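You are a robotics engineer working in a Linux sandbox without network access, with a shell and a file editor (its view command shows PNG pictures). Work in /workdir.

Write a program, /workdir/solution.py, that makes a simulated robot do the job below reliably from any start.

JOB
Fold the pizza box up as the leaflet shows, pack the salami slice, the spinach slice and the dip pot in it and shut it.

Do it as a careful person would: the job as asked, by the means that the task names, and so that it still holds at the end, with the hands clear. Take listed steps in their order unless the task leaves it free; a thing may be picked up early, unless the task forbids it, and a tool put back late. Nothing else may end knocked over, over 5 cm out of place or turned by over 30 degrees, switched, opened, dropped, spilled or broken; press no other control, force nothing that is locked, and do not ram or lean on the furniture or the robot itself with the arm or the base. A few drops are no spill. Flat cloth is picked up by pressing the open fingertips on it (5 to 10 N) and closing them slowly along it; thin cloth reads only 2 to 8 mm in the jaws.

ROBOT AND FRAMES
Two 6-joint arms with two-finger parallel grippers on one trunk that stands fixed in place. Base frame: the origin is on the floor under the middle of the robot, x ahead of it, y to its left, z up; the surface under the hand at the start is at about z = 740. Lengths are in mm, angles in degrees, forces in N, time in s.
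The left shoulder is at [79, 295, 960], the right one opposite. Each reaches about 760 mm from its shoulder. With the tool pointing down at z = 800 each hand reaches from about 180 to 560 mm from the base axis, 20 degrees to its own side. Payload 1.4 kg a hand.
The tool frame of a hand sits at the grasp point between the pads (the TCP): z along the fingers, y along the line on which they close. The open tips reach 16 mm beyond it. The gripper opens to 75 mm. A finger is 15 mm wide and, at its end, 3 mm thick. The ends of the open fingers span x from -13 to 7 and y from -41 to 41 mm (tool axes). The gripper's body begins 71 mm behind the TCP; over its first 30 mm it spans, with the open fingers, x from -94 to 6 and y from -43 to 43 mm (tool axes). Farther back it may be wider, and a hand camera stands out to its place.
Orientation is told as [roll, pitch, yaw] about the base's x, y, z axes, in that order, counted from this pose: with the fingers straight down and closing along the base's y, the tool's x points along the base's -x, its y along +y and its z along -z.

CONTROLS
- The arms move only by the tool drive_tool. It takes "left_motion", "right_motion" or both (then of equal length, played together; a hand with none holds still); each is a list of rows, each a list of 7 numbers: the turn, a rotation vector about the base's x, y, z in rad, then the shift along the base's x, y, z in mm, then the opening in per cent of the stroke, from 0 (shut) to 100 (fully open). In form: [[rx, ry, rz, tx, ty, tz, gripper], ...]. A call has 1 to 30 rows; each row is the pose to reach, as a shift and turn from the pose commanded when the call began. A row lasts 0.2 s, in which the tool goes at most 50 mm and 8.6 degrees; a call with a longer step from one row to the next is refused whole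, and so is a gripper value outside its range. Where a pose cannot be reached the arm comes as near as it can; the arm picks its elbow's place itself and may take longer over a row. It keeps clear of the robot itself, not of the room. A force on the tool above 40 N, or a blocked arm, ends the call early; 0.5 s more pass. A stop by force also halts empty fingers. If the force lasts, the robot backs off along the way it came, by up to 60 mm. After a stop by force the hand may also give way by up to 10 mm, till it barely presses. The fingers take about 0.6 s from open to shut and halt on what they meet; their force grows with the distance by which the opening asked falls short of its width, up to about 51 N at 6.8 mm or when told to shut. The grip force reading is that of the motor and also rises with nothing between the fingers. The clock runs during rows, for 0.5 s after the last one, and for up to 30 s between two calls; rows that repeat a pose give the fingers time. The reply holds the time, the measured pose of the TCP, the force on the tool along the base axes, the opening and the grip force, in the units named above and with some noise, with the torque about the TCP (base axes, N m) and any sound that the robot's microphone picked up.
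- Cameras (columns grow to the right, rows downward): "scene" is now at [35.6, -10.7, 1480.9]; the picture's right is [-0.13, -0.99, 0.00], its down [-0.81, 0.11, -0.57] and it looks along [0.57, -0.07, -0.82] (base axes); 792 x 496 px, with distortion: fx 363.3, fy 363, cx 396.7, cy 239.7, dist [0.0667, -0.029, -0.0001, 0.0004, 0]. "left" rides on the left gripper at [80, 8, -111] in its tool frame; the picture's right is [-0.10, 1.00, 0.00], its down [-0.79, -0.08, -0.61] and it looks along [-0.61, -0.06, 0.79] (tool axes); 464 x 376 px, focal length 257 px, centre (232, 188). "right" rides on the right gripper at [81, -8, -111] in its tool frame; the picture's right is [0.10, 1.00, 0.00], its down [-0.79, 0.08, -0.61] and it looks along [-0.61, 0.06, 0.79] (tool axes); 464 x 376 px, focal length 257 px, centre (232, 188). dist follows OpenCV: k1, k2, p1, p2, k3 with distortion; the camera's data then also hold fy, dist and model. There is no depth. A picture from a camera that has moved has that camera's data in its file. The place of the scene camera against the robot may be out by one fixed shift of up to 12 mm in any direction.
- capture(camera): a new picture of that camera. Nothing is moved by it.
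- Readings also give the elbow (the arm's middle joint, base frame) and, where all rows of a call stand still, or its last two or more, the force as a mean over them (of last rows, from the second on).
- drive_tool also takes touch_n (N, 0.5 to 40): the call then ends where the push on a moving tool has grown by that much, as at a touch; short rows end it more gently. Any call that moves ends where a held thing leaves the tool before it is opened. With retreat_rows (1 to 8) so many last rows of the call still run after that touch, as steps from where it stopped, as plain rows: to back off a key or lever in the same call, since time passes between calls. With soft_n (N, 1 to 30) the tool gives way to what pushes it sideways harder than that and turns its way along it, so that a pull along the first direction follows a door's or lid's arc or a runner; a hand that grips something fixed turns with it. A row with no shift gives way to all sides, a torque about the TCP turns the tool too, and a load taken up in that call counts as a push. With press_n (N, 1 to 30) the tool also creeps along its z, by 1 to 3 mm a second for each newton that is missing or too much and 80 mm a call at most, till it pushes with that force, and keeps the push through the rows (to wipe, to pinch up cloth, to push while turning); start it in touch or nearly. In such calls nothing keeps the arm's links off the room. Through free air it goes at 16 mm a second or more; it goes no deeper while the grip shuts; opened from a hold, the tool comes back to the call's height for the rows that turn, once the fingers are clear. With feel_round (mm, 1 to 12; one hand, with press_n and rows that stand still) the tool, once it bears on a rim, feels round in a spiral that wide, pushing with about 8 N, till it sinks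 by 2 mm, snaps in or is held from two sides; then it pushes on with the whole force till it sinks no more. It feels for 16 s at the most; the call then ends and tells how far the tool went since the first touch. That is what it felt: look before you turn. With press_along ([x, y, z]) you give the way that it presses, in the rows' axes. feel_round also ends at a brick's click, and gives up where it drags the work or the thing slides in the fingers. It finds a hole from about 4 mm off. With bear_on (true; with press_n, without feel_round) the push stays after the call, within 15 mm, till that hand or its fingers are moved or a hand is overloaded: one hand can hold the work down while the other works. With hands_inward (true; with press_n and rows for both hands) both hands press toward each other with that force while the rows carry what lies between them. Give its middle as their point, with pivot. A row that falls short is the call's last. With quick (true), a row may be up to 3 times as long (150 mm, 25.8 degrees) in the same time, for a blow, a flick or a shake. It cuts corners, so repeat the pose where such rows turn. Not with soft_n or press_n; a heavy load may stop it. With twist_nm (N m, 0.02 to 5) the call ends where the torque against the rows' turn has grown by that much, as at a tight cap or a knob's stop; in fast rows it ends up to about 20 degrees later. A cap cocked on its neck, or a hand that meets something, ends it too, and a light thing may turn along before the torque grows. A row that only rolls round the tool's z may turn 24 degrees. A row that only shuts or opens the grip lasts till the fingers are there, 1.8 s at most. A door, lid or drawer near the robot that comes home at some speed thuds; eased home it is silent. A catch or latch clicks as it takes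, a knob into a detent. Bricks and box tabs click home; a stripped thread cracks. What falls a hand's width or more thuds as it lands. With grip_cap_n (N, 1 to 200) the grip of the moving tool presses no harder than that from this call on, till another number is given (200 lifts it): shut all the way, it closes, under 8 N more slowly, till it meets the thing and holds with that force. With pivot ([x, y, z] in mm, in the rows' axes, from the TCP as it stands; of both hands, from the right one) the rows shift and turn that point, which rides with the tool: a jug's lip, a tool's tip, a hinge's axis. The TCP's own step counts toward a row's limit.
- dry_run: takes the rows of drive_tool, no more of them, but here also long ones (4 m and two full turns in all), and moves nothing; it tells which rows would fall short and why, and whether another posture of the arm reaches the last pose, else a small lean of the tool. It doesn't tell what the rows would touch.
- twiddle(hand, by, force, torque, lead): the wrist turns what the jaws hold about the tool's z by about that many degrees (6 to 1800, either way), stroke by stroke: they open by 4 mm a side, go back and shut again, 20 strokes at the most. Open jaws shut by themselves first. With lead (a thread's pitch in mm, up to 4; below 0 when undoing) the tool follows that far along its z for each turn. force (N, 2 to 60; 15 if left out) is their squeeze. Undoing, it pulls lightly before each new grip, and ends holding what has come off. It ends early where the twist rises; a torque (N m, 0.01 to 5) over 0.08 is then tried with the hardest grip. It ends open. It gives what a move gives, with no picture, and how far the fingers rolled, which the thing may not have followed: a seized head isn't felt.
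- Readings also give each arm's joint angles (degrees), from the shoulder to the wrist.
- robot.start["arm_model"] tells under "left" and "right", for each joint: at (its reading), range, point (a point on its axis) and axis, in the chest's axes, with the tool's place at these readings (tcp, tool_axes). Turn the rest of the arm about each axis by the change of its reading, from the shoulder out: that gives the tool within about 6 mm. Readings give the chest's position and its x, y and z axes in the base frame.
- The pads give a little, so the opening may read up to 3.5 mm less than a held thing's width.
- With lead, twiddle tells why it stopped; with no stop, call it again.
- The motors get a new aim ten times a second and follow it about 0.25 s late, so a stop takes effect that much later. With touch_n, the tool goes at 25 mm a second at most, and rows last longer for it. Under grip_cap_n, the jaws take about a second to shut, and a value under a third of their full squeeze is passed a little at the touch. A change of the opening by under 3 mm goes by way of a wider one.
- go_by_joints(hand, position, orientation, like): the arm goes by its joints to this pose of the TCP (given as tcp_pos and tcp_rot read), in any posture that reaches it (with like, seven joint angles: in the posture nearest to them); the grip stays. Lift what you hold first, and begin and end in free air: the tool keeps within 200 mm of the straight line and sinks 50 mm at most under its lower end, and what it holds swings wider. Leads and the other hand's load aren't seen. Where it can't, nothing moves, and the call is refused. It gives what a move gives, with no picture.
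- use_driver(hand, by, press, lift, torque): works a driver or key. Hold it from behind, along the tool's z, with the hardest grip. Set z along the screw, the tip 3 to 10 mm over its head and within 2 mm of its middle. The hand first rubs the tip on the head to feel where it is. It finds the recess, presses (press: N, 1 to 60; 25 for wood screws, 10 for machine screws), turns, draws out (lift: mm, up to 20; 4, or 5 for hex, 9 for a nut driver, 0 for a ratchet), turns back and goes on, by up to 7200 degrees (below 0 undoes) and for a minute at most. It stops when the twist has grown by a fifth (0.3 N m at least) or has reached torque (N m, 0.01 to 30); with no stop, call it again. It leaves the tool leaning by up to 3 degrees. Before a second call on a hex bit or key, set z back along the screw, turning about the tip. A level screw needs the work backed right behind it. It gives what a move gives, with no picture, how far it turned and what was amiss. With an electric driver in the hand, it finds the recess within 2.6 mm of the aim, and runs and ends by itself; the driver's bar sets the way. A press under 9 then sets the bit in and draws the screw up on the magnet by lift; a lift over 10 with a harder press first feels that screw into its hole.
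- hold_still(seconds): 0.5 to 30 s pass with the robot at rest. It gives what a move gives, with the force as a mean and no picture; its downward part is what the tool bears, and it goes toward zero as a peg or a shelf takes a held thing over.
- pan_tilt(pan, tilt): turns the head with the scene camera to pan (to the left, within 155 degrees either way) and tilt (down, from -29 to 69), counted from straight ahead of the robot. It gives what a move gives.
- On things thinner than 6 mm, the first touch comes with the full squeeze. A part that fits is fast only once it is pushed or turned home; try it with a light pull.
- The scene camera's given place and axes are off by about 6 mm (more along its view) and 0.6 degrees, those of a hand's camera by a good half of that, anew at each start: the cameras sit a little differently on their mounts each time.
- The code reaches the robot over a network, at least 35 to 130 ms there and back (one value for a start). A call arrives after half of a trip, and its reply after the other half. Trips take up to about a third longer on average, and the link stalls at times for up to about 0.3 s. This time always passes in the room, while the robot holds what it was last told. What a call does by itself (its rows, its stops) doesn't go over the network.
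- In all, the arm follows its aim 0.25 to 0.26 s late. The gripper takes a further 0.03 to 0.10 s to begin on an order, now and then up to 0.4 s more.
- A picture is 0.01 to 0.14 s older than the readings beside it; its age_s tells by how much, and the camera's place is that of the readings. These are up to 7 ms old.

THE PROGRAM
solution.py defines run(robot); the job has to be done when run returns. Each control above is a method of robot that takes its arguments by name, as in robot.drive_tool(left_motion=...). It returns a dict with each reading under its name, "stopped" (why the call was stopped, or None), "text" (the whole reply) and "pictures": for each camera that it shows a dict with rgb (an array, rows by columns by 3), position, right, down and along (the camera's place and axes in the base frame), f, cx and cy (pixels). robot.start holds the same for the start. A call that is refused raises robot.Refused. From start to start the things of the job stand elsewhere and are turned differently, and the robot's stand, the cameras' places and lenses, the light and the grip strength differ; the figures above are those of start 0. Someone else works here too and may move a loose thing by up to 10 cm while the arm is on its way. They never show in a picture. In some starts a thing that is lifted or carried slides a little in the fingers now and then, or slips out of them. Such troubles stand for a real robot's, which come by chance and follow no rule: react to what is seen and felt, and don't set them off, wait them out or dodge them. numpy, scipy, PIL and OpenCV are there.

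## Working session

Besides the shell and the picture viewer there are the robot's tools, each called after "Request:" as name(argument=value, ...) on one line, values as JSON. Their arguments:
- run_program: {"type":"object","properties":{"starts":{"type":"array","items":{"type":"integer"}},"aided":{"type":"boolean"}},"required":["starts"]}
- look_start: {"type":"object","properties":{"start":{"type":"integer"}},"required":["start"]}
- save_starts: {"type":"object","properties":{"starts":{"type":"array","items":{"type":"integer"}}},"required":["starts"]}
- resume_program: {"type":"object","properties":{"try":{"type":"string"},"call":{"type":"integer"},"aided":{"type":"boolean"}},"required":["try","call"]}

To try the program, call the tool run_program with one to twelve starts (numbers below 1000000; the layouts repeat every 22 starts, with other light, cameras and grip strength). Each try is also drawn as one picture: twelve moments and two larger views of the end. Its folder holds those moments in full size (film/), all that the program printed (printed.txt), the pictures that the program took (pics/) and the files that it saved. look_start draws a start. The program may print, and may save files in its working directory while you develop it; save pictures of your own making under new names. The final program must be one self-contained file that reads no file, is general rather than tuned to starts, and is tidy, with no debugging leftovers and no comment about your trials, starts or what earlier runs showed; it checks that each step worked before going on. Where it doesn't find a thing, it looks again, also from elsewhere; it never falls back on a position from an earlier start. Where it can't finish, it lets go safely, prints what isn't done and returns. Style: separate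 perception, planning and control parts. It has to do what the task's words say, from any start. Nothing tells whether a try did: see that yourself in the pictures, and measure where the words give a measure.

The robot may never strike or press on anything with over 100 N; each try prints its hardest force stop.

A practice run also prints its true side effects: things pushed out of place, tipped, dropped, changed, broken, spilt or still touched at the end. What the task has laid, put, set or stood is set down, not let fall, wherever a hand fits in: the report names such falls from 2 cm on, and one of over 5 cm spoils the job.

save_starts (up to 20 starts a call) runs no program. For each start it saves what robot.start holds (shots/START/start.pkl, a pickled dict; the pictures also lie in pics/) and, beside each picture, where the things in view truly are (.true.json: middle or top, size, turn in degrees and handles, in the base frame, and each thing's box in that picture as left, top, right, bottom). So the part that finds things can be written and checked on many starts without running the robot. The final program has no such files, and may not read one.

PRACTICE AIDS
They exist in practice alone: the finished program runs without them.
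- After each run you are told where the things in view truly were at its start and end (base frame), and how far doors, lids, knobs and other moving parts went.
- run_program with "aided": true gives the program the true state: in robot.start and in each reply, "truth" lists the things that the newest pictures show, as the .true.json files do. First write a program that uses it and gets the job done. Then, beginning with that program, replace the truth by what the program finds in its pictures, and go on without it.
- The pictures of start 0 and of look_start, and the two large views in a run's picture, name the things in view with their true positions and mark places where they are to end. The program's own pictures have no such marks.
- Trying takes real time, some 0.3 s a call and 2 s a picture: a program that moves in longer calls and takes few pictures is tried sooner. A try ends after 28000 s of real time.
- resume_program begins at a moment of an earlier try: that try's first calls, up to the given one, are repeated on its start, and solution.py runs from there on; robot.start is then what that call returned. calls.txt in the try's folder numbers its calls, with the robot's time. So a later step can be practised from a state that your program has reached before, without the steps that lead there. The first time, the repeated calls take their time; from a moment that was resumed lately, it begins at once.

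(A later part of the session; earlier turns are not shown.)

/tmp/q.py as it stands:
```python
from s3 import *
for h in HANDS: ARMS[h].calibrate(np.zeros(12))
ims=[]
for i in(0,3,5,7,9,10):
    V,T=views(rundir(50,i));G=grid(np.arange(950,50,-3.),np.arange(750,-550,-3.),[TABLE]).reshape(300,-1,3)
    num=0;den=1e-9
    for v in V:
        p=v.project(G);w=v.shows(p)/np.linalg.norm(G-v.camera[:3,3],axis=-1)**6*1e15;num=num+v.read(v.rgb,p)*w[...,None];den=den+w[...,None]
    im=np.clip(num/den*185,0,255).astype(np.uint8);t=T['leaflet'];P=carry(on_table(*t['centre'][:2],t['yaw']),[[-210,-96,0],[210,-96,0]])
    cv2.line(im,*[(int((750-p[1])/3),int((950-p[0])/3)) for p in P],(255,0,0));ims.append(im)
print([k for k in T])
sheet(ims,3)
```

```bash
cd /workdir; sed -n 296,384p src/c_plan.py; cat src/d_ctrl.py
```

```text
def postures(arm, keys, where):
    """Joint angles, motor aims and gaps for keys given in the frame `where` (or in each of many frames)."""
    q = arm.joints(where[..., None, :, :] @ np.array([key.tip() for key in keys]))
    forces = np.array([key.force for key in keys]) @ np.swapaxes(where[..., :3, :3], -1, -2)
    return q, arm.aim(q, forces, carry(where, [key.point for key in keys])), np.array([key.gap for key in keys])


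def bulk(arm, q, aim, gap):
    """The arm's balls where it is, and where the robot's own collision check takes it to be."""
    return np.stack([arm.balls(q, gap), IDEAL_ARMS[arm.name].balls(aim, np.minimum(gap + 20, STROKE))])


class Room:
    """What the arms and the box have to keep clear of. Loose things are blocks: their underside's pose and their size."""

    def __init__(self):
        self.leaflet = self.table_edge = None
        self.things, self.level = {}, TABLE

    def around(self, name):
        """The room as it is for a hand that picks this thing up."""
        room = copy.copy(self)
        room.things = {other: self.things[other] for other in FOODS if other in self.things and other != name}
        room.level = TABLE + BOARD[2]
        return room

    @staticmethod
    def trunk(points):
        distance = box_distance(points, *BEAM)
        for arm in ARMS.values():
            distance = np.minimum(distance, box_distance(points, arm.base - [10, 10, 70], arm.base + 10) - 45)
        return distance

    def fixtures(self, points):
        """The distance to the loose things, and to the leaflet as a wedge behind its foot."""
        if self.leaflet is None:
            return np.inf
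        x, y, z = np.moveaxis(carry(invert(self.leaflet), points), -1, 0)
        faces = np.stack([z * LEAFLET_FACE[1] - y * LEAFLET_FACE[2], z - 265, np.abs(x) - 210], -1)
        distance = box_distance(faces, -np.inf, 0)
        for where, size in self.things.values():
            distance = np.minimum(distance, box_distance(carry(invert(where), points), -size / [2, 2, 1], size / [2, 2, 1]))
        return distance

    def margin(self, arm, q, aim, gap, others=()):
        """The least of the joints' slack in degrees and half the clearance in mm, for each posture."""
        margins = np.minimum(arm.slack(aim), arm.slack(q - arm.offsets))
        some = margins > 0
        if some.any():
            both = bulk(arm, q[some], aim[some], np.broadcast_to(gap, some.shape)[some])
            clear = np.minimum(self.trunk(both).min(0), self.fixtures(both[0]) - 6) - arm.radii
            clear[:, 6:] = np.minimum(clear[:, 6:], (both[0, ..., 2] - self.level - arm.radii)[:, 6:] * 2)
            clear = np.minimum(clear.min(-1), clearance(both, arm.radii, others).min(0) - 3)
            margins[some] = np.minimum(margins[some], clear / 2)
        return margins

    def margins(self, hand, keys, places, others=()):
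        """The margin at each key, for each of the frames in which the keys may be given."""
        return self.margin(ARMS[hand], *postures(ARMS[hand], keys, places), others)

    def rate(self, hand, keys, places, others=()):
        """The margin along a way, for each of the frames in which it may be given."""
        arm = ARMS[hand]
        margins = arm.slack(arm.joints(places[:, None] @ np.array([key.tip() for key in keys]))).min(-1)
        some = margins > 0
        if some.any():
            q, aim, gaps = postures(arm, keys, places[some])
            smooth = np.abs(np.diff(q[..., 5], axis=-1)).max(-1, initial=0) < 120
            margins[some] = np.where(smooth, self.margin(arm, q, aim, gaps, others).min(-1), -50)
        return margins

    def space(self, cloud, needs, places):
        """How far, at each place, the box's points keep from what is about, and `needs` lie on the table."""
        points = carry(places, cloud)
        free = np.minimum(self.fixtures(points), self.trunk(points))
        free = np.minimum(free, carry(invert(self.table_edge), points)[..., 1] + 110)
        return np.minimum(free.min(-1), carry(invert(self.table_edge) @ places, needs)[..., 1].min(-1))

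    def route(self, arm, start, goal, gap, others):
        """A way by the joints through free air, above the table's things and clear of `others`."""
        def margins(q):
            over = (arm.balls(q, gap)[..., 2] - TABLE - 45 - arm.radii).min(-1)
            return np.minimum(self.margin(arm, q, arm.aim(q), gap, others), over / 2)

        def fill(corners):
            legs = []
            for a, b in zip(corners, corners[1:]):


# =====================================================================================
# Control
# =====================================================================================

FULL_GRIP = 200


class Trouble(Exception):
    """A move or a step did not go as planned."""


class Driver:
    """Turns keys into the robot's rows and keeps track of what each arm was last told."""

    DOWNWARD = np.diag([-1.0, 1, -1])

    def __init__(self, robot):
        self.robot, self.reply, self.heard = robot, robot.start, ""
        self.told = {hand: self.reading(hand) for hand in HANDS}
        self.opening = {hand: min(self.gap(hand), STROKE) for hand in HANDS}
        self.trim = {hand: np.zeros(6) for hand in HANDS}

    def reading(self, hand):
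        axes = Rotation.from_euler("xyz", self.reply[hand + "_tcp_rot"], degrees=True).as_matrix()
        return pose(axes @ self.DOWNWARD, self.reply[hand + "_tcp_pos"])

    def read_joints(self, hand):
        return IDEAL_ARMS[hand].joints(self.reading(hand) @ TIP)

    def aim(self, hand):
        return IDEAL_ARMS[hand].joints(self.told[hand] @ TIP)

    def joints(self, hand):
        return ARMS[hand].from_motors(self.read_joints(hand))

    def tip(self, hand):
        return ARMS[hand].forward(self.joints(hand))

    def gap(self, hand):
        return self.reply[hand + "_finger_gap"]

    def play(self, ways, where, speed=30.0, **options):
        """Moves hands through their keys, given in the frame `where`, by at most `speed` mm a row."""
        aims = {}
        for hand, keys in ways.items():
            arm, keys = ARMS[hand], [key.placed(where) for key in keys]
            aims[hand] = [(arm.aim(arm.joints(key.tip()), key.force, key.point), key.gap - key.squeeze)
                          for key in keys]
        self.follow(aims, speed, **options)

    def settle(self, hand, key, where, within=1.0):
        """In free air, trims the aims until the hand, which friction holds back, stands at the key."""
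        arm, goal = ARMS[hand], where @ key.tip()
        for _ in range(4):
            if max(apart(self.tip(hand), goal) / [within, 0.5 * within]) < 1:
                break
            self.trim[hand] = np.clip(self.trim[hand] + arm.joints(goal) - self.joints(hand), -1.5, 1.5)
            self.play({hand: [key]}, where)

    def follow(self, aims, speed=45.0, **options):
        """Moves hands together through their pairs of joint aims and openings."""
        rows, before = [], {hand: (self.told[hand], self.opening[hand]) for hand in aims}
        for moment in zip(*aims.values()):
            after = {hand: (IDEAL_ARMS[hand].forward(q + self.trim[hand]) @ invert(TIP), max(opening, 0))
                     for hand, (q, opening) in zip(aims, moment)}
            count = 1 + max(int(max(apart(before[hand][0], after[hand][0]) / [speed, 8])) for hand in aims)
            for t in np.arange(1, count + 1) / count:
                rows.append({hand: (between(before[hand][0], after[hand][0], t),
                                    (1 - t) * before[hand][1] + t * after[hand][1]) for hand in aims})
            before = after
        for first in range(0, len(rows), 30):
            self.send(rows[first:first + 30], options)

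    def send(self, rows, options):
        motions = {}
        for hand in rows[0]:
            start = self.told[hand]
            motions[hand + "_motion"] = [
                [*np.radians(to_vector(goal[:3, :3] @ start[:3, :3].T)).tolist(), *(goal - start)[:3, 3].tolist(),
                 float(np.clip(100 * opening / STROKE, 0, 100))] for goal, opening in (row[hand] for row in rows)]
        try:
            self.reply = self.robot.drive_tool(**motions, **options)
        except self.robot.Refused as refusal:
            raise Trouble(f"a move was refused: {refusal}")
        self.heard += self.reply["text"]
        for hand, (goal, opening) in rows[-1].items():
            self.told[hand], self.opening[hand] = goal, opening
        if self.reply["stopped"] or "out of reach" in self.reply["text"]:
            for hand in HANDS if self.reply["stopped"] else rows[-1]:
                self.told[hand] = self.reading(hand)
            raise Trouble(f"a move ended early: {self.reply['stopped'] or 'out of reach'}")

    def grip(self, hand, opening, **options):
        self.send([{hand: (self.told[hand], opening)}], options)

    def wait(self, seconds):
        self.reply = self.robot.hold_still(seconds=seconds)
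        self.heard += self.reply["text"]

    def snap(self, hand):
        picture = self.robot.capture(camera=hand)["pictures"][hand]
        return View(picture, hand, {each: self.read_joints(each) for each in HANDS}, {each: self.gap(each) for each in HANDS})


class Hands(Driver):
    """Moves about the box: free travel, holding it with one hand while the other works, and looking at it."""

    def __init__(self, robot, tracker, room):
        super().__init__(robot)
        self.tracker, self.room, self.holding = tracker, room, {}

    def obstacles(self, hand):
        other, box = other_hand(hand), self.tracker.box
        arm = bulk(ARMS[other], self.joints(other), self.aim(other), self.gap(other))
        return np.vstack([obstacles_of(arm, ARMS[other].radii), obstacles_of(carry(box.where, standing(box)), 4)])

    def travel(self, hand, goal, gap):
        arm, self.trim[hand] = ARMS[hand], np.zeros(6)
        way = self.room.route(arm, self.joints(hand), np.asarray(goal, float), gap, self.obstacles(hand))
        self.follow({hand: [(arm.aim(q), gap) for q in [*way, way[-1], way[-1]]]}, grip_cap_n=FULL_GRIP)

    def park(self, *hands):
        for hand in hands:
            if np.abs(self.joints(hand) - PARKED).max() > 8:
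                self.travel(hand, PARKED, self.opening[hand])

    def go(self, hand, key):
        self.travel(hand, ARMS[hand].joints(self.tracker.box.where @ key.tip()), key.gap)

    def do(self, hand, keys, speed=30.0, **options):
        """Plays keys given in the box frame, while a holding hand takes up their sideways push."""
        keys = [key.placed(self.tracker.box.where) for key in keys]
        ways = {other: [hold.but(force=hold.force - 0.8 * key.force * [1, 1, 0]) for key in keys]
                for other, hold in self.holding.items()}
        self.play({**ways, hand: keys}, np.eye(4), speed, **options)

    def approach(self, hand, hover, near=None):
        """Goes over the work, makes sure by a close look that the box is still there, and comes to rest near it."""
        self.go(hand, hover)
        if not self.tracker.refine(self.snap(hand)):
            raise Trouble("the box is not where it was")
        if near:
            self.do(hand, [near.idle(hover.tip()[2, 3] - near.tip()[2, 3] - 15), near], 20)
            self.settle(hand, near, self.tracker.box.where)

    def hold(self, hand, key):
        self.approach(hand, key.idle(70))
        self.do(hand, [key.idle(10), *key.touchdown()], 15)
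        self.holding = {hand: key.placed(self.tracker.box.where)}

    def let_go(self):
        holding, self.holding = self.holding, {}
        for hand, key in holding.items():
            self.play({hand: [key.idle(), key.idle(8), key.idle(70)]}, np.eye(4), 20)

    def withdraw(self):
        """Frees the hands from whatever they were at: they ease off, open a little and back out along the fingers."""
        for hand in sorted(HANDS, key=lambda hand: hand in self.holding):
            tip, self.trim[hand] = self.tip(hand), np.zeros(6)
            gap = 0 if self.gap(hand) < 1 else min(self.gap(hand) + 30, STROKE)
            keys = [Key(carry(tip, -back * UP), tip[:3, :3], gap) for back in (3, 6, 9, 12, 30, 50, 70, 90)]
            keys = list(itertools.takewhile(lambda key: self.room.margins(hand, [key], np.eye(4))[0] > -2, keys))
            if tip[2, 3] < TABLE + 100 and keys:
                with contextlib.suppress(Trouble):
                    self.play({hand: keys}, np.eye(4))
        self.holding = {}

    def looks(self, target, count):
        """Yields a growing list of views of a point, each from another side."""
        views = []
        for _ in range(count):
            hand, q = viewpoint(self.room, target, views, {each: self.joints(each) for each in HANDS},
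                                {each: self.obstacles(each) for each in HANDS})
            self.park(other_hand(hand))
            self.travel(hand, q, STROKE)
            views.append(self.tracker.prepare(self.snap(hand)))
            yield views

    def measure(self, *creases):
        """Finds where the box now lies and how far these creases are folded."""
        box = self.tracker.box
        target = carry(box.where, box.cloud(creases or ["floor"]).mean(0) * [0.7, 0.8, 0.7])
        if not any(len(views) > 1 and self.tracker.follow(views[-3:], creases) for views in self.looks(target, 6)):
            raise Trouble("the box cannot be made out")
```

```bash
cd /workdir; cat src/e_job.py; cat dev/tap.py dev/mock.py dev/lib.py dev/util.py dev/q.py
```

```text
# =====================================================================================
# The job
# =====================================================================================

@dataclass
class Step:
    """A step of the job: how it is planned and done, the rest angles that it should leave, and the least that will do."""
    title: str
    plan: object
    act: object
    leaves: dict
    least: float = 0.0
    attempts: int = 6


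class Job:
    SURVEY = {"left": [(40, -5, 90, 83, 90, 0), (28, 14, 76, 82, 97, -90), (42, 14, 76, 82, 97, 85), (48, 28, 52, 80, 90, 0)],
              "right": [(55, 12, 75, 82, 90, 0), (48, 25, 48, 80, 90, 0), (42, 32, 53, 82, 85, -70), (20, 22, 64, 80, 90, 0)]}

    def __init__(self, robot):
        self.tracker, self.room = Tracker(), Room()
        self.hands = Hands(robot, self.tracker, self.room)
        self.packed, self.latched = {}, False
        self.steps = [
            *(self.flap_step(f"{side} side", 152, 85, 79) for side in HANDS),
            self.flap_step("inner wall", 0, 18, 13),
            *(self.ear_step(f"{side} front ear", 144, 78) for side in HANDS),
            Step("roll the front wall", roll_task, self.roll_front, {"front wall": 89, "wall top": 85, "inner wall": 94}, 80, 4),
            *(self.ear_step(f"{side} back ear", 148, 82) for side in HANDS),
            self.flap_step("lid flap", 108, 58, 48),
            *(self.flap_step(f"{side} lid wing", 160, 88, 83) for side in HANDS),
            Step("raise the lid", raise_task, self.raise_lid, {"back wall": 38, "lid": 34}, 27),
        ]

    @property
    def box(self):
        return self.tracker.box

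    def flap_step(self, name, last, rest, least):
        return Step(f"fold the {name}", lambda box: flap_task(box, name),
                    lambda option: self.fold_flap(option, name, last), {name: rest}, least, 16)

    def ear_step(self, name, last, least):
        return Step(f"fold the {name}", lambda box: ear_task(box, name, last + 6 * (box.angles[name] > 70)),
                    self.fold_ear, {name: least + 5}, least)

    def run(self):
        unfinished = "find the things on the table"
        try:
            self.survey()
            while self.steps:
                unfinished = self.steps[0].title
                self.fold(self.steps[0])
                self.steps.pop(0)
            while len(self.packed) < len(FOODS):
                name = min(set(FOODS) - set(self.packed), key=lambda name: self.room.things[name][0][0, 3])
                unfinished = f"pack the {name}"
                self.persist(6, lambda: self.pack(name))
            unfinished = "shut the lid"
            self.fold(Step(unfinished, shut_task, self.shut_lid, {"back wall": 87, "lid": 93}, 80, 5))
            print("The box is folded, packed and shut.")
        except Trouble as trouble:
            print(f"Not done: {unfinished}, and what comes after it ({trouble}).")
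            self.hands.withdraw()
        with contextlib.suppress(Trouble):
            self.hands.park(*HANDS)

    def persist(self, attempts, attempt):
        """Repeats an attempt till it reports success, freeing the hands after each mishap."""
        reason = "it did not hold"
        for _ in range(attempts):
            try:
                if attempt():
                    return
            except Trouble as trouble:
                reason = trouble
                self.hands.withdraw()
        raise Trouble(reason)

    # ----- looking round

    def survey(self):
        """Finds the box and what stands about it, and learns the errors of the arms from these views."""
        views = []
        for swing in (0, -14, 12):
            for hand in HANDS:
                self.hands.park(other_hand(hand))
                for q in self.SURVEY[hand]:
                    self.hands.travel(hand, np.add(q, [swing, 0, 0, 0, 0, 0]), STROKE)
                    views.append(self.hands.snap(hand))
                if hand not in self.tracker.mounts:
                    self.tracker.find_mount(views[-4:])
            if len(self.tracker.find(views[-8:])) >= 5:
                edge, leaflet, board = find_fixtures([self.tracker.prepare(view) for view in views], self.box)
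                if leaflet is not None and board is not None:
                    break
        else:
            raise Trouble("the box, the leaflet or the board was not found")
        self.room.table_edge, self.room.things["board"] = edge, (board, BOARD)
        self.room.leaflet = self.tracker.leaflet = leaflet
        for name in FOODS:
            self.note_food(name, find_food(views, name, board, 200, self.support))
        for name in FOODS:
            self.locate(name)

    def support(self, where):
        """How high above the table a thing lies at a place."""
        for frame_, size in ((self.box.where, np.array([183, 193, CARD])), self.room.things["board"]):
            if (np.abs((invert(frame_) @ where)[:2, 3]) < size[:2] / 2).all():
                return size[2]
        return 0.0

    def note_food(self, name, where):
        if where is not None:
            self.room.things.pop(name, None)
            self.packed.pop(name, None)
            inside = invert(self.box.where) @ where
            if np.abs(inside[:2, 3]).max() < 80:
                self.packed[name] = inside
            else:
                self.room.things[name] = (where, FOODS[name])
        return where is not None

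    def locate(self, name):
        """Looks for a food where it was last seen, then about the box and the board."""
        board = self.room.things["board"]
        last = self.box.where @ self.packed[name] if name in self.packed else self.room.things.get(name, board)[0]
        for around in (last, self.box.where, board[0]):
            for views in self.hands.looks(around[:3, 3], 3):
                if self.note_food(name, find_food(views, name, around, 200, self.support)):
                    return
        raise Trouble(f"the {name} was not found")

    # ----- bringing the box within reach

    def arrange(self, task, later=()):
        """The best option for a task, after sliding the box to a better place if need be."""
        for _ in range(4):
            option = choose(self.room, task, self.box.where)
            fits = self.room.space(task.cloud, task.needs, self.box.where) > 2
            if fits and option.margin >= GOOD:
                return option
            margin, goal = find_station(self.room, self.box, task, [plan() for plan in later])
            if fits and option.margin > max(ENOUGH, margin - 2):
                return option
            if margin < ENOUGH:
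                break
            self.slide_box(goal)
        raise Trouble("the work cannot be reached")

    def slide_box(self, goal):
        hands, start = self.hands, self.box.where
        contents = np.reshape([block_points(where, FOODS[name]) for name, where in self.packed.items()], (-1, 3))
        hand, key, path = plan_slide(self.room, self.box, goal, contents)
        if len(path) < 2:
            raise Trouble("the box cannot be moved")
        hands.park(other_hand(hand))
        loose = key.but(squeeze=0)
        hands.approach(hand, loose.idle(70), loose.idle(0 if key.squeeze else 8))
        hands.do(hand, [key.but(gap=12, squeeze=0), key, key, key] if key.squeeze else key.touchdown())
        keys = [key.placed(invert(start) @ place) for place in path]
        drag = -0.3 * key.force[2] * unit(keys[-1].point - key.point + 1e-6 * X)
        end = keys[-1].but(squeeze=0)
        hands.do(hand, [*(each.but(force=each.force + drag) for each in keys), end, end.idle(), end.idle(4), end.idle(70)], 15)
        self.tracker.expect(replace(self.box, where=path[-1]))
        hands.measure()

    # ----- folding

    def fold(self, step):
        """Does a step, and does it again till its creases are seen to rest where they should."""
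        def later_task(count):
            box = self.box
            for each in self.steps[:count]:
                box = box.folded(each.leaves)
            return lambda: self.steps[count].plan(box)

        def attempt():
            try:
                option = self.arrange(step.plan(self.box), [later_task(count) for count in range(1, min(3, len(self.steps)))])
                self.hands.park(option.hand if option.holds else other_hand(option.hand))
                step.act(option)
                self.tracker.expect(self.box.folded(step.leaves))
            except Trouble as trouble:
                print(f"Trying to {step.title}: {trouble}.")
                self.hands.withdraw()
            self.hands.measure(*step.leaves)
            return all(self.box.angles[name] >= step.least for name in list(step.leaves)[:1])

        self.persist(step.attempts, attempt)

    def fold_flap(self, option, name, last):
        """Crimps a panel that lies low; strokes one that stands high enough over, as it springs back by a good third."""
        hands, hand, flap, rest = self.hands, option.hand, option.move, self.box.angles[name]
        low = rest < 27
        hands.approach(hand, flap.hover(), (flap.straddle() if low else flap.reach(rest)).idle(8))
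        for keys, grip in flap.crimp() if low else flap.stroke(rest, last + 7 * (rest > 72)):
            hands.do(hand, keys, grip_cap_n=grip)
        if keys[-1].gap < 30:
            hands.wait(2 + 6 * (rest > 72))
        hands.do(hand, flap.release(keys))

    def fold_ear(self, option):
        hands, hand, ear = self.hands, option.hand, option.move
        hands.hold(other_hand(hand), option.holds[0])
        hands.approach(hand, ear.hover(), ear.reach()[0].idle(26))
        hands.do(hand, ear.reach(), 15)
        hands.grip(hand, 0)
        if hands.gap(hand) < 1:
            raise Trouble("the ear is not in the jaws")
        hands.do(hand, ear.fold(ear.first, ear.last))
        hands.wait(8)
        hands.do(hand, ear.leave(), 15)
        hands.park(hand)
        hands.let_go()

    def roll_front(self, option):
        """Rolls the double wall; the other hand first holds the box, then presses the tabs into their slots."""
        hands, hand, roll = self.hands, option.hand, option.move
        helper, (hold, press) = other_hand(hand), option.holds
        hands.hold(helper, hold)
        hands.approach(hand, *roll.come)
        hands.heard = ""
        for keys in (roll.up, roll.over, roll.pinch, roll.seat):
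            hands.do(hand, keys, 12)
        hands.let_go()
        hands.go(helper, press.idle(40))
        hands.do(helper, [press.idle(8)], 10)
        hands.settle(helper, press.idle(8), self.box.where)
        for force in (0, 4, 8, 14, 18, 22, 25, 28):
            if hands.heard.count("click") < 2:
                hands.do(helper, [press.but(force=-force * UP)], 8)
                hands.wait(0.5 + force / 10)
        hands.do(helper, [press.idle(), press.idle(40)], 15)
        hands.park(helper)
        hands.do(hand, roll.leave, 12)

    def raise_lid(self, option):
        hands, hand, move = self.hands, option.hand, option.move
        hands.hold(other_hand(hand), option.holds[0])
        hands.approach(hand, *move.come)
        for keys in (move.lift, move.push, move.leave):
            hands.do(hand, keys, 15)
        hands.let_go()

    def shut_lid(self, option):
        hands, hand, move = self.hands, option.hand, option.move
        helper, stop = other_hand(hand), option.holds[0]
        tuck, follow, back_off = move.tuck(stop)
        hands.approach(helper, stop.moved([0, -20, 60]), stop.moved(-12 * Y))
        hands.do(helper, [stop], 10)
        hands.holding = {helper: stop.placed(self.box.where)}
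        hands.go(hand, move.come[0])
        hands.do(hand, move.come, 15)
        hands.settle(hand, move.come[1], self.box.where)
        hands.do(hand, move.lower, 15)
        hands.holding = {}
        hands.do(helper, tuck, 10)
        hands.play({hand: move.enter, helper: follow}, self.box.where)
        hands.do(helper, back_off, 10)
        hands.do(hand, move.home, 15)
        hands.wait(20)
        hands.do(hand, move.leave, 15)
        self.tracker.expect(self.box.folded({"lid flap": 88}))

    # ----- packing

    def pack(self, name):
        """Puts a food into the box; true once it is seen to lie there."""
        hands, everywhere = self.hands, np.eye(4)
        hands.measure()
        self.locate(name)
        if name in self.packed:
            return True
        task = pack_task(self.room, self.box, name, self.packed)
        if not task.options:
            raise Trouble(f"the {name} cannot be reached")
        option = self.arrange(task, [lambda: shut_task(self.box)])
        hand, move, where = option.hand, option.move, self.room.things[name][0]
        wide = move.grasp.but(gap=STROKE, squeeze=0)
        hands.park(other_hand(hand))
        hands.travel(hand, ARMS[hand].joints(where @ wide.idle(60).tip()), STROKE)
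        seen = find_food([self.tracker.prepare(hands.snap(hand))], name, where, 16, self.support)
        if seen is None or max(apart(seen, where)) > 14:
            raise Trouble(f"the {name} is not where it was")
        hands.play({hand: [wide.idle(30)]}, seen)
        hands.settle(hand, wide.idle(30), seen)
        hands.play({hand: [wide, wide]}, seen, 8)
        hands.grip(hand, 0, grip_cap_n=14)
        if abs(hands.gap(hand) - move.grasp.gap) > 12:
            raise Trouble(f"the {name} is not in the jaws")
        hands.play({hand: move.way(hand, seen, self.box.where)}, everywhere, 15)
        hands.settle(hand, move.down.idle(Carry.HEIGHT - move.down.point[2]), self.box.where)
        hands.do(hand, [move.down.idle(8), move.down.idle(2), move.down.idle(-1)], 10)
        hands.do(hand, [*[move.open] * 4, move.open.idle(Carry.HEIGHT)], 12)
        self.note_food(name, self.box.where @ move.slot)
        hands.measure()
        self.locate(name)
        return name in self.packed


def run(robot):
    Job(robot).run()


# ---------------- dev only ----------------
import pickle
class Tap:
    def __init__(s,r):
        s.r=r;s.start=r.start;s.Refused=r.Refused;s.n=0;s.T={};s.log=[];s.f=open('log.txt','w');s.prev={};s.note(r.start,'start',{})
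        global TAP;TAP=s
    def say(s,*a): print(*a,file=s.f,flush=True)
    def box(s):
        t=s.T['pizza box'];return on_table(*t['centre'][:2],t['yaw'])
    def angle(s,n): return s.T.get(n,{'now':15})['now']
    def note(s,o,name,k):
        for t in o.get('truth') or []: s.T[t['name'].replace('pizza box ','')]=t
        if 'left_tcp_pos' in o: s.o=o
        s.log.append(dict(n=s.n,o={k:v for k,v in s.o.items() if k not in('pictures','truth')},T=dict(s.T)))
        out=[s.n]
        for h in HANDS:
            if h+'_motion' in k:
                out+=[h[0],'g%.0f/%.0f'%(o[h+'_finger_gap'],o[h+'_gripper_force'])]
                if 'pizza box' in s.T:
                    B=invert(s.box());d=Driver.__new__(Driver);d.reply=o
                    out+=['F%d,%d,%d'%tuple((B[:3,:3]@o[h+'_wrist_force']).round()),'@%d,%d,%d'%tuple((B@d.tip(h))[:3,3].round())]
        for n,t in s.T.items():
            v='%.0f'%t['now'] if 'now' in t else '%d,%d,%d'%(*t['centre'][:2],t['yaw'])+('/%d'%t['tilt'] if t.get('tilt') else '') if n=='pizza box' else None
            if v in('-0','1','-1'): v='0'
            if v and s.prev.get(n,'0')!=v: out.append(''.join(w[0] for w in n.split())+'='+v)
            s.prev[n]=v
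        ex=[l for l in o.get('text','').split('\n') if l and not l.startswith(('left_','right_','clock','chest','head','left joints','right joints'))]
        if name in('drive_tool','hold_still'): out+=ex
        if len(out)>1: s.say(*out)
    def __getattr__(s,name):
        def call(**k):
            o=getattr(s.r,name)(**k);s.n+=1;s.note(o,name,k);return o
        return call
def run(robot):
    t=Tap(robot)
    try: main(t)
    except Trouble as e: t.say('TROUBLE',e)
    finally: pickle.dump(t.log,open('log.pkl','wb'))
"""offline kinematic check: python3 mock.py START | python3 mock.py RUNNO CALL"""
import sys,os,runpy,pickle,glob,numpy as np
sys.path.insert(0,'/workdir/dev')
from k0 import Rt,rpy,Ro,margin,HANDS
from util import truth
class Mock:
    class Refused(Exception): pass
    def __init__(s,st): s.start=st;s.o=dict(st);s.n=0
    def out(s): s.n+=1;s.o=dict(s.o,text='',stopped=None);return s.o
    def drive_tool(s,**k):
        for h in HANDS:
            if h+'_motion' in k:
                p,R=np.array(s.o[h+'_tcp_pos']),Rt(s.o[h+'_tcp_rot']);s.o=dict(s.o)
                m=min(margin(h,p+r[3:6],Ro.from_rotvec(r[:3]).as_matrix()@R) for r in k[h+'_motion']);r=k[h+'_motion'][-1]
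                if m<0: print(s.n+1,'UNREACHABLE',h,m)
                s.o[h+'_tcp_pos']=list(p+r[3:6]);s.o[h+'_tcp_rot']=list(rpy(Ro.from_rotvec(r[:3]).as_matrix()@R));s.o[h+'_finger_gap']=r[6]*.75
        d=G['Driver'].__new__(G['Driver']);d.reply=s.o;r=G['ARMS']['left'].radii;D=(np.linalg.norm(d.balls('left')[:,None]-d.balls('right'),axis=-1)-r-r[:,None]).min()
        if D<8: print(s.n+1,'ARMS CLOSE',int(D))
        return s.out()
    def capture(s,camera): return dict(s.out(),pictures={camera:None})
    def __getattr__(s,n): return lambda **k:s.out()
if len(sys.argv)==2:
    i=int(sys.argv[1]);st=pickle.load(open(f'/workdir/shots/{i}/start.pkl','rb'));st['truth']=list(truth(i).values())
else:
    L=pickle.load(open(glob.glob(f'/workdir/runs/{int(sys.argv[1]):03d}_*')[0]+'/log.pkl','rb'));e=L[int(sys.argv[2])];st=dict(e['o'],text='',truth=[dict(v,name=k) for k,v in e['T'].items()])
os.chdir('/tmp');G={'__name__':'__main__'};exec(open('/workdir/solution.py').read(),G);G['run'](Mock(st))
print(*[l for l in open('log.txt') if not l[0].isdigit()],'mock done')
import sys,glob,pickle,time;sys.path.insert(0,'/workdir/dev')
from util import loadpic,truth,Image
for f in sorted(glob.glob('/workdir/src/*.py')): exec(compile(open(f).read(),f,'exec'))
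np.set_printoptions(suppress=True,linewidth=200,precision=2)
def campose(c): return pose(np.array([c['right'],c['down'],c['along']]).T,c['position'])
def rundir(n,s=None): return glob.glob(f'/workdir/runs/{n:03d}_start{"*" if s is None else s}')[0]
def shots(R,off=0):
    """(hand, picture, log entry, driver) for each hand picture of a run"""
    L=pickle.load(open(R+'/log.pkl','rb'));out=[];k=0
    for f in sorted(glob.glob(R+'/pics/*_left.png')+glob.glob(R+'/pics/*_right.png')):
        h=f[:-4].split('_')[-1];c=loadpic(f);c['file']=f
        for j in range(k,len(L)):
            d=Driver.__new__(Driver);d.reply=L[j]['o']
            if np.linalg.norm(carry(invert(d.reading(h)),c['position'])-[80.5,8*ARMS[h].side,-111])<1.5: out.append((h,c,L[min(j+1,len(L)-1)],d));k=j;break
    return out
def overlay(view,box,span=3,zoom=1):
    im=np.clip(view.rgb*185*(.55+.45*view.free[...,None]),0,255).astype(np.uint8);im=cv2.resize(im,None,fx=zoom,fy=zoom,interpolation=cv2.INTER_CUBIC)
    o=Outline(view,box,1.6);s,f,e,n=o.match(view,box,span);p=view.project(o.points(box),box.where);good=f&(abs(((p-e)*n).sum(1))<1.6)
    for q,g in zip(p[s],good[s]): cv2.circle(im,tuple(((q+.5)*zoom*4-2).astype(int).tolist()),4,(0,200,0) if g else (255,0,0),-1,shift=2)
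    return im
def sheet(ims,cols,scale=1):
    ims=[cv2.resize(i,None,fx=scale,fy=scale,interpolation=cv2.INTER_AREA) for i in ims];ims+=[ims[0]*0]*(-len(ims)%cols)
    Image.fromarray(np.vstack([np.hstack(ims[k:k+cols]) for k in range(0,len(ims),cols)])).save('/tmp/a.png')
def truebox(T):
    b=T['pizza box'];return Box(on_table(*b['centre'][:2],b['yaw'])).folded({n:T[n]['now'] for n in PANELS if n in T})
def load(R):
    out=[]
    for h,c,e,d in shots(R):
        v=View(c,h,{g:d.read_joints(g) for g in HANDS},{g:d.gap(g) for g in HANDS});v.T=e['T'];v.file=c['file'];out.append(v)
    return out
def xyw(W): return np.r_[W[:2,3],yaw_of(W)].round(1) if W is not None else None
def surveyed(i):
    V=load(rundir(50,i));t=Tracker()
    for h in HANDS: t.find_mount([v for v in V if v.hand==h])
    ok=t.find(V);return t,V,ok
import json,pickle,numpy as np,cv2
from PIL import Image
def loadpic(f):
    f=f.replace('.png','').replace('.json','')
    c=json.load(open(f+'.json'));c['rgb']=np.array(Image.open(f+'.png').convert('RGB'));return c
def proj(c,P):
    R=np.array([c['right'],c['down'],c['along']]);q=(np.asarray(P,float)-c['position'])@R.T
    x,y=q[...,0]/q[...,2],q[...,1]/q[...,2]
    if c.get('dist') is not None:
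        k1,k2,p1,p2,k3=c['dist'];r=x*x+y*y;g=1+k1*r+k2*r*r+k3*r**3
        x,y=x*g+2*p1*x*y+p2*(r+2*x*x),y*g+p1*(r+2*y*y)+2*p2*x*y
    return np.stack([c['f']*x+c['cx'],c.get('fy',c['f'])*y+c['cy']],-1)
def truth(i):
    T={}
    for c in ['scene','left','right']:
        for t in json.load(open(f'/workdir/shots/{i}/pics/000_{c}.true.json'))['things']: T[t['name']]=t
    return T
def rect(c,ctr,yaw,u,v,z=743,s=2.):
    U,V=np.meshgrid(np.arange(u[0],u[1],1/s),np.arange(v[0],v[1],1/s),indexing='ij')
    a=np.radians(yaw);P=np.stack([ctr[0]+U*np.cos(a)-V*np.sin(a),ctr[1]+U*np.sin(a)+V*np.cos(a),0*U+z],-1)
    m=proj(c,P).astype(np.float32)
    return cv2.remap(c['rgb'],m[...,0],m[...,1],cv2.INTER_CUBIC)
from lib import *
ims=[]
for i in map(int,sys.argv[1:]):
    t=Tracker();t.__dict__.update(pickle.load(open(f'/tmp/tr{i}.pkl','rb')));t.calibrate_arms();V=[t.prepare(v) for v in load(rundir(50,i))];T=V[-1].T;b=T['dark wooden board'];o=[];t0=time.time()
    for n in FOODS:
        W=find_food(V,n,on_table(*b['centre'][:2],b['yaw']),200,lambda w:10);o.append(W is not None and xyw(invert(on_table(*T[n]['centre'][:2],T[n]['yaw']))@W))
    print(i,*o,round(time.time()-t0))
print(T['salami slice'],T['dip pot'],b)
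```

```bash
cd /workdir; cat src/b_see.py
```

```text
# =====================================================================================
# Perception
# =====================================================================================

def ramp(values, none, full):
    return np.clip((values - none) / (full - none), 0, 1)


class View:
    """A hand camera's picture and that camera's pose (x right, y down, z ahead)."""

    def __init__(self, picture, hand, motors, gaps):
        self.hand, self.motors, self.gaps = hand, motors, gaps
        self.camera = pose(np.column_stack([picture[axis] for axis in ("right", "down", "along")]), picture["position"])
        self.focus, self.centre = picture["f"], np.array([picture["cx"], picture["cy"]]) - 0.5
        rgb = cv2.GaussianBlur(np.asarray(picture["rgb"], np.float32), (0, 0), 0.6)
        grey_gripper = np.median(rgb[-32:-4, 150:-150], axis=(0, 1)) * [1, 1, 0.96]
        self.rgb = (rgb * grey_gripper.mean() / grey_gripper / 185).astype(np.float32)
        red, green, blue = np.moveaxis(self.rgb + 0.005, -1, 0)
        self.white = ramp(blue / red, 0.73, 0.89) * ramp(blue, 0.36, 0.52)
        self.wood = red * ramp(green / red, 0.66, 0.74) * ramp(blue / red, 0.85, 0.75) * ramp(blue / green, 0.6, 0.7)
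        self.paleness = (blue - 0.45 * red) / 0.4
        self.free = np.ones(red.shape, np.float32)

    def project(self, points, where=np.eye(4)):
        """Pixels of points given in the frame `where`; far outside the picture if behind the camera."""
        local = carry(invert(self.camera) @ where, points)
        return self.centre + self.focus * local[..., :2] / np.maximum(local[..., 2:], 1)

    def rays(self, pixels, where=np.eye(4)):
        """The camera's place and the rays through pixels, in the frame `where`."""
        camera, flat = invert(where) @ self.camera, (pixels - self.centre) / self.focus
        return camera[:3, 3], flat @ camera[:3, :2].T + camera[:3, 2]

    def land(self, pixels, height):
        """Where the rays through pixels meet a level plane."""
        eye, rays = self.rays(pixels)
        return eye + rays * (height - eye[2]) / np.minimum(rays[..., 2:], -0.01)

    @staticmethod
    def read(image, pixels):
        shape, pixels = pixels.shape[:-1], np.clip(pixels, -9, 9999).astype(np.float32)
        pixels = pixels.reshape(-1, shape[-1], 2)
        return cv2.remap(image, pixels, None, cv2.INTER_LINEAR).reshape(shape + image.shape[2:])

    def shows(self, pixels):
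        return self.read(self.free, pixels) > 0.99

    def hide(self, points):
        """Leaves out the part of the picture that a convex thing covers."""
        points = points[carry(invert(self.camera), points)[:, 2] > 15]
        if len(points) > 2:
            hull = cv2.convexHull(self.project(points).astype(np.int32))
            cv2.fillConvexPoly(self.free, hull, 0)
            cv2.polylines(self.free, [hull], True, 0, 6)

    def hide_balls(self, middles, radii):
        for middle, radius in zip(middles, radii):
            self.hide(middle + (radius + 4) * unit(grid(*[[-1, -0.3, 0.3, 1]] * 3)))

    def hide_hand(self, tip, gap):
        finger = np.array([(x, y, z) for x, z, back in ((6, 0, 3), (-6, 0, 3), (6, -72, 25), (-80, -82, 25))
                           for y in (0, back)], float)
        for side in (-1, 1):
            self.hide(carry(tip, (finger + gap / 2 * Y) * [1, side, 1]))
        self.hide(carry(tip, grid([-94, 8], [-gap / 2 - 45, gap / 2 + 45], [-66, -140])))


def find_fingertips(views, expected):
    """Pixels of the two open fingertips, which stay dark while the background changes from view to view."""
    zoom, span = 4, 30
    brightest, found = np.max([view.rgb[..., 0] for view in views], 0), []
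    for middle in expected:
        pixels = middle + grid(*[np.arange(-span, span, 1 / zoom)] * 2)[:, ::-1].reshape(2 * span * zoom, -1, 2)
        patch = View.read(brightest, pixels)
        finger = np.percentile(patch, 10)
        around = cv2.dilate(cv2.blur(patch, (9, 9)), np.ones((31, 31)))
        dark = (patch < (finger + around) / 2) & (patch < 0.75) | (around < 1.5 * finger)
        _, labels, sizes, _ = cv2.connectedComponentsWithStats(dark.astype(np.uint8))
        if len(sizes) < 2:
            return None
        blob = pixels[labels == 1 + sizes[1:, cv2.CC_STAT_AREA].argmax()]
        found.append(blob[:50 * zoom ** 2].mean(0))
    return np.array(found)


class Outline:
    """The points at which a view should show a white face of the box ending, with probes to either side."""

    def __init__(self, view, box, reach):
        self.reach, frames = reach, box.frames()
        eye, _ = view.rays(view.centre, box.where)
        self.panel = np.repeat(np.arange(len(PANELS)), [2 * len(panel.rim) for panel in PANELS.values()])
        self.flat = np.vstack([panel.rim + s * CARD / 2 * UP for panel in PANELS.values() for s in (1, -1)])
        ways = np.vstack([panel.rim_way @ frames[name][:3, :3].T for name, panel in PANELS.items() for _ in (1, -1)])
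        points = self.points(box)
        across = unit(np.cross(ways, points - eye))
        seen = [box.meet(eye, points + step * across - eye) for step in (reach, 0.25, -0.25, -reach)]
        whites = np.array([white for _, white in seen])
        keep = (whites[0] == whites[1]) & (whites[1] != whites[2]) & (whites[2] == whites[3])
        nearest = np.minimum(seen[1][0], seen[2][0])
        keep &= np.abs(nearest - 1) < 0.03
        keep &= np.abs((ways * unit(points - eye)).sum(1)) < 0.93
        self.inward = (across * np.where(whites[0], 1, -1)[:, None])[keep]
        self.panel, self.flat, self.ways = self.panel[keep], self.flat[keep], ways[keep]

    def points(self, box):
        moves = np.array(list(box.frames().values()))[self.panel]
        return (moves[:, :3, :3] @ self.flat[..., None])[..., 0] + moves[:, :3, 3]

    def match(self, view, box, span):
        """For each point: whether it shows, whether an edge is found within `span` pixels, where, and its normal."""
        points = self.points(box)
        pixels = view.project(points, box.where)
        normals = unit((view.project(points + self.ways, box.where) - pixels)[:, ::-1] * [1, -1] + 1e-9)
        normals *= np.sign(((view.project(points + self.inward, box.where) - pixels) * normals).sum(1))[:, None]
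        steps = np.arange(-span - 3, span + 3.1, 0.5)
        lines = pixels[:, None] + steps[:, None] * normals[:, None]
        pale, white, shown = view.read(view.paleness, lines), view.read(view.white, lines), view.shows(lines)
        rise = pale[:, 8:-4] - pale[:, 4:-8]
        likely = rise * white[:, 12:] * (1.2 - np.minimum(white[:, 3:-9], white[:, :-12])) * shown[:, 12:] * shown[:, :-12]
        likely *= 1 - 0.4 * (steps[6:-6] / span) ** 2
        rows, best = np.arange(len(points)), np.clip(likely.argmax(1), 2, rise.shape[1] - 3)
        best += np.argmax([rise[rows, best + k] for k in (-1, 0, 1)], 0) - 1
        before, peak, after = (rise[rows, best + k] for k in (-1, 0, 1))
        offset = steps[6:-6][best] + np.clip(0.25 * (after - before) / np.maximum(2 * peak - before - after, 1e-4), -0.5, 0.5)
        shows = shown[:, len(steps) // 2 - 6] & shown[:, len(steps) // 2 + 6]
        return shows, shows & (likely.max(1) > 0.08), pixels + offset[:, None] * normals, normals


def search_shape(probes, around, spans, step, doubt=0.3):
    """The place near `around` (within spans of x, y and yaw) at which a shape shows best, and its score.
    Each probe is a view, an image that is bright on the shape, points on its rim and steps into it."""
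    moves = grid(*(np.arange(-(span // size), span // size + 1) * size for span, size in zip(spans, (step, step, step / 2.5))))
    places = around @ on_table(*moves.T, -TABLE)
    scores = -((moves / np.maximum(spans, 1)) ** 2).sum(1)
    for view, image, rim, inward in probes:
        for part in np.array_split(np.arange(len(places)), 1 + len(places) // 1000):
            inside, outside = (view.project(rim + sense * inward, places[part]) for sense in (1, -1))
            contrast = view.read(image, inside) - view.read(image, outside)
            scores[part] += ((contrast - doubt) * view.shows(inside) * view.shows(outside)).sum(1)
    return places[scores.argmax()], scores.max()


def search_place(views, box, span, swing):
    """The box shifted by up to `span` and turned by up to `swing` to where its outline fits best."""
    step, probes = max(span / 16, 3.0), []
    for view in views:
        outline = Outline(view, box, step if step > 3 else 1.5)
        some = slice(None, None, int(step / 2))
        probes.append((view, view.white, outline.points(box)[some], outline.reach * outline.inward[some]))
    return replace(box, where=search_shape(probes, box.where, (span, span, swing), step)[0])


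def search_angle(views, box, name):
    """The box with one crease at the angle at which it looks most like the pictures."""
    moving = [name]
    for other, panel in PANELS.items():
        moving += [other] * (panel.parent in moving)
    angles = np.arange(-4, 112, 2.0)
    boxes = [box.folded({name: angle}) for angle in angles]
    swept = np.vstack([each.cloud(moving) for each in boxes[::6]])
    scores = -np.abs(angles - box.angles[name]) / 5
    for view in views:
        area = np.zeros_like(view.free)
        cv2.fillConvexPoly(area, cv2.convexHull(np.clip(view.project(swept, box.where), -999, 1999).astype(np.int32)), 1)
        rows, columns = (index[::1 + len(index) // 5000] for index in np.nonzero(area * view.free))
        eye, rays = view.rays(np.column_stack([columns, rows]), box.where)
        behind, still = box.meet(eye, rays, [other for other in PANELS if other not in moving])
        for index, each in enumerate(boxes):
            depth, white = each.meet(eye, rays, moving)
            scores[index] += (view.white[rows, columns] - 0.6) @ np.where(depth < behind, white, still)
    return boxes[scores.argmax()]


def fit_outline(view, guess, model, count):
    """Fits a model to the edges in a view, beginning with those of the box `guess`. `model` turns `count`
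    parameters, which scatter about zero by one, into a camera pose and a box. Gives the parameters,
    their covariance, and how many outline points should show and how many fit."""
    values, box = np.zeros(count), guess
    for span, widest in ((9, 60), (5, 5), (3, 3)):
        outline = Outline(view, box, 1.6)
        shows, found, edges, normals = outline.match(view, box, span)

        def misses(trial):
            view.camera, shape = model(trial)
            return ((view.project(outline.points(shape), shape.where) - edges) * normals).sum(1) * found

        slopes = np.column_stack([misses(values + 0.05 * way) for way in np.eye(count)])
        slopes = (slopes - misses(values)[:, None]) / 0.05
        for scale in np.geomspace(widest, max(span / 6, 0.6), 10):
            miss = misses(values)
            weights = 0.4 / (1 + (miss / scale) ** 2) ** 2
            sharpness = slopes.T @ (weights[:, None] * slopes) + np.eye(count)
            values -= np.linalg.solve(sharpness, slopes.T @ (weights * miss) + values)
        view.camera, box = model(values)
    return values, invert(sharpness), shows.sum(), (shows & found & (np.abs(misses(values)) < 1.6)).sum()


class Tracker:
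    """One Gaussian belief about the box's place, its creases, and the errors of both arms and their cameras."""

    CREASES = [name for name in PANELS if name != "floor" and not name.endswith("tab")]
    PLACE, ANGLES, ERRORS = slice(0, 3), slice(3, 17), {"left": slice(17, 32), "right": slice(32, 47)}
    FINGERTIPS = np.array([[4, -39.5, -1.5], [4, 39.5, -1.5]])

    def __init__(self):
        self.state = np.r_[350, np.zeros(46)]
        self.covariance = np.diag(np.r_[30, 30, 8, [0.3] * 14, Arm.ERROR_SPREADS, Arm.ERROR_SPREADS] ** 2)
        self.mounts, self.leaflet = {}, None
        self.calibrate_arms()

    @property
    def box(self):
        return self.box_at(self.state)

    def box_at(self, state):
        return Box(on_table(*state[self.PLACE])).folded(dict(zip(self.CREASES, state[self.ANGLES])))

    def camera_at(self, state, view):
        arm, errors = copy.copy(ARMS[view.hand]), state[self.ERRORS[view.hand]]
        arm.calibrate(errors)
        askew = about(self.FINGERTIPS.mean(0), from_vector(errors[12:]))
        return arm.forward(arm.from_motors(view.motors[view.hand])) @ askew @ self.mounts[view.hand]

    def calibrate_arms(self):
        for hand, arm in ARMS.items():
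            arm.calibrate(self.state[self.ERRORS[hand]].copy())

    def find_mount(self, views):
        """Shifts a camera on its hand till the open fingertips show where they do in its first pictures."""
        view = views[0]
        nominal = invert(IDEAL_ARMS[view.hand].forward(view.motors[view.hand])) @ view.camera

        def fingertips(by):
            view.camera = shift(by) @ nominal
            return view.project(self.FINGERTIPS)

        found = find_fingertips(views, fingertips(NOWHERE))
        by = NOWHERE if found is None else least_squares(lambda by: (fingertips(by) - found).ravel(), NOWHERE).x
        self.mounts[view.hand] = shift(by) @ nominal

    def prepare(self, view):
        """Places a view's camera and leaves the robot itself out of its picture."""
        view.camera, other = self.camera_at(self.state, view), ARMS[other_hand(view.hand)]
        view.free[:] = 1
        view.hide_hand(view.camera @ invert(self.mounts[view.hand]), view.gaps[view.hand])
        view.hide_balls(other.balls(other.from_motors(view.motors[other.name]), view.gaps[other.name]), other.radii)
        view.hide(grid(*np.linspace(*BEAM, 9).T))
        if self.leaflet is not None:
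            view.hide(carry(self.leaflet, grid(np.linspace(-215, 215, 9), np.linspace(-4, 285, 9)) @ [X, LEAFLET_FACE]))
        return view

    def expect(self, box):
        angles = [box.angles[name] for name in self.CREASES]
        self.state = np.r_[box.where[:2, 3], yaw_of(box.where), angles, self.state[self.ANGLES.stop:]]

    def loosen(self, by, unknown=()):
        """Allows for the box having shifted by about that much, and for creases having changed."""
        creases = [6.0 if name in unknown else by / 6 for name in self.CREASES]
        self.covariance = self.covariance + np.diag(np.r_[by, by, by / 3, creases, np.zeros(30)] ** 2)

    def update(self, view, guess):
        """Takes in a view if it bears out the guess. Gives None where it shows too little to tell."""
        root, target = np.linalg.cholesky(self.covariance), carry(view.camera, 250 * UP)

        def model(values):
            state = self.state + root @ values[6:]
            jitter = shift(0.5 * values[:3]) @ about(target, from_vector(0.18 * values[3:6]))
            return jitter @ self.camera_at(state, view), self.box_at(state)

        values, spread, shown, fitting = fit_outline(view, guess, model, len(self.state) + 6)
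        view.quality = shown, fitting, int(values @ values)
        if shown < 50:
            return None
        if fitting < 0.55 * shown:
            return False
        self.state, self.covariance = self.state + root @ values[6:], root @ spread[6:, 6:] @ root.T
        self.calibrate_arms()
        return True

    def refine(self, view):
        """Takes in a close view; false if the box is not where it is believed to be."""
        self.loosen(1.5)
        return self.update(self.prepare(view), self.box) is not False

    def follow(self, views, unknown):
        """Finds the box near where it is expected, or else farther off, and the angles of the unknown creases."""
        before, state, covariance = self.box, self.state, self.covariance
        for span, swing in ((30, 9), (140, 50)):
            guess = search_place([self.prepare(view) for view in views], before, span, swing)
            for _ in range(2):
                for name in unknown:
                    guess = search_angle(views, guess, name)
                guess = search_place(views, guess, 15, 5)
            self.loosen(6, unknown)
            self.expect(guess)
            if sum(bool(self.update(self.prepare(view), self.box)) for view in views) >= 2:
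                return True
            self.state, self.covariance = state, covariance
            self.calibrate_arms()
        return False

    def find(self, views):
        """Finds the flat blank anywhere before the robot, and the arms' errors with it. Gives the views that fit."""
        self.expect(search_place([self.prepare(view) for view in views[::2]], Box(on_table(350, 50, 0)), 240, 180))
        return [view for view in views if self.update(view, search_place([self.prepare(view)], self.box, 60, 9))]


def rectangle(size, height, step):
    """Points on a level rectangle's rim, and steps into it."""
    rim, inward = [], []
    for across, along in ((X, Y), (-X, Y), (Y, X), (-Y, X)):
        half = np.r_[size[:2], 0] / 2
        for t in np.arange(step / 2 - half @ along, half @ along, step):
            rim.append(half * across + t * along + height * UP)
            inward.append(-across)
    return np.array(rim), np.array(inward)


def find_fixtures(views, box):
    """The table's near edge and the leaflet's foot (x along them, y away from the robot), and the board."""
    for view in views:
        for panel in PANELS.values():
            view.hide(carry(box.where, panel.corners))

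    def locate(image, rim, inward, around, spans, doubt):
        for step, reach in ((16, 12), (4, 5)):
            probes = [(view, image(view), rim, reach * inward) for view in views]
            around, score = search_shape(probes, around, spans, step, doubt)
            spans = np.minimum(spans, (24, 24, 8))
        return around if score > 4 else None

    edge = locate(lambda view: view.wood, grid(np.arange(-400, 600, 20), [0], [0]), Y, on_table(200, 0, -90), (0, 200, 80), 0.15)
    if edge is None:
        return None, None, None
    foot, side = grid(np.arange(-195, 196, 30), [0], [0]), np.arange(20, 150, 30)[:, None] * LEAFLET_FACE
    leaflet = locate(lambda view: view.white, np.vstack([foot, side - 210 * X, side + 210 * X]),
                     np.repeat([LEAFLET_FACE, X, -X], [len(foot), len(side), len(side)], 0), edge @ shift(400 * Y), (450, 160, 25), 0.3)
    board = locate(lambda view: -view.wood - view.white, *rectangle(BOARD, BOARD[2], 30),
                   on_table(600, -100, 0), (250, 320, 90), 0.15)
    return edge, leaflet, board


def food_images(view, name):
    """Where a picture has the colours of a food's top, and those that only this food has."""
    red, green, blue = np.moveaxis(view.rgb + 0.02, -1, 0)
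    if name == "dip pot":
        label = ramp(green / red, 1.15, 1.35) * ramp(blue / red, 0.95, 1.1)
        return label, label
    baked = ramp(blue / np.maximum(red, green), 0.57, 0.49)
    if name == "salami slice":
        return baked, ramp(green / red, 0.58, 0.48)
    leaves = ramp(green / red, 1.0, 1.15) * ramp(blue / red, 0.95, 0.8)
    return np.maximum(baked, leaves), leaves


def find_food(views, name, around, span, support):
    """The pose of a food's underside within `span` of `around`, or None. `support` tells how high things lie at a place."""
    size = FOODS[name]
    if name == "dip pot":
        inward = turn(UP, np.arange(0, 360, 15)) @ X
        rim, swing = size[2] * UP - 22 * inward, 0
    else:
        (rim, inward), swing = rectangle(size, size[2] - 4, 12), 90
    middle = grid([-8, 0, 8], np.linspace(-0.3, 0.3, 7) * size[1], [size[2]])
    images = [food_images(view, name) for view in views]
    for step, spans in ((8, (span, span, swing)), (2, (14, 14, swing / 12))):
        probes = [(view, top, rim, (3 + step / 2) * inward) for view, (top, _) in zip(views, images)]
        if step > 2:
            probes += [(view, own, middle + 25 * X, -25 * X) for view, (_, own) in zip(views, images)]
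        around, score = search_shape(probes, on_table(*around[:2, 3], yaw_of(around), support(around)), spans, step, 0.2)
    pixels = [view.project(middle, around) for view in views]
    marked = max((view.read(own, at) * view.shows(at)).mean() for view, (_, own), at in zip(views, images, pixels))
    return around if score > 5 and marked > 0.2 else None
```

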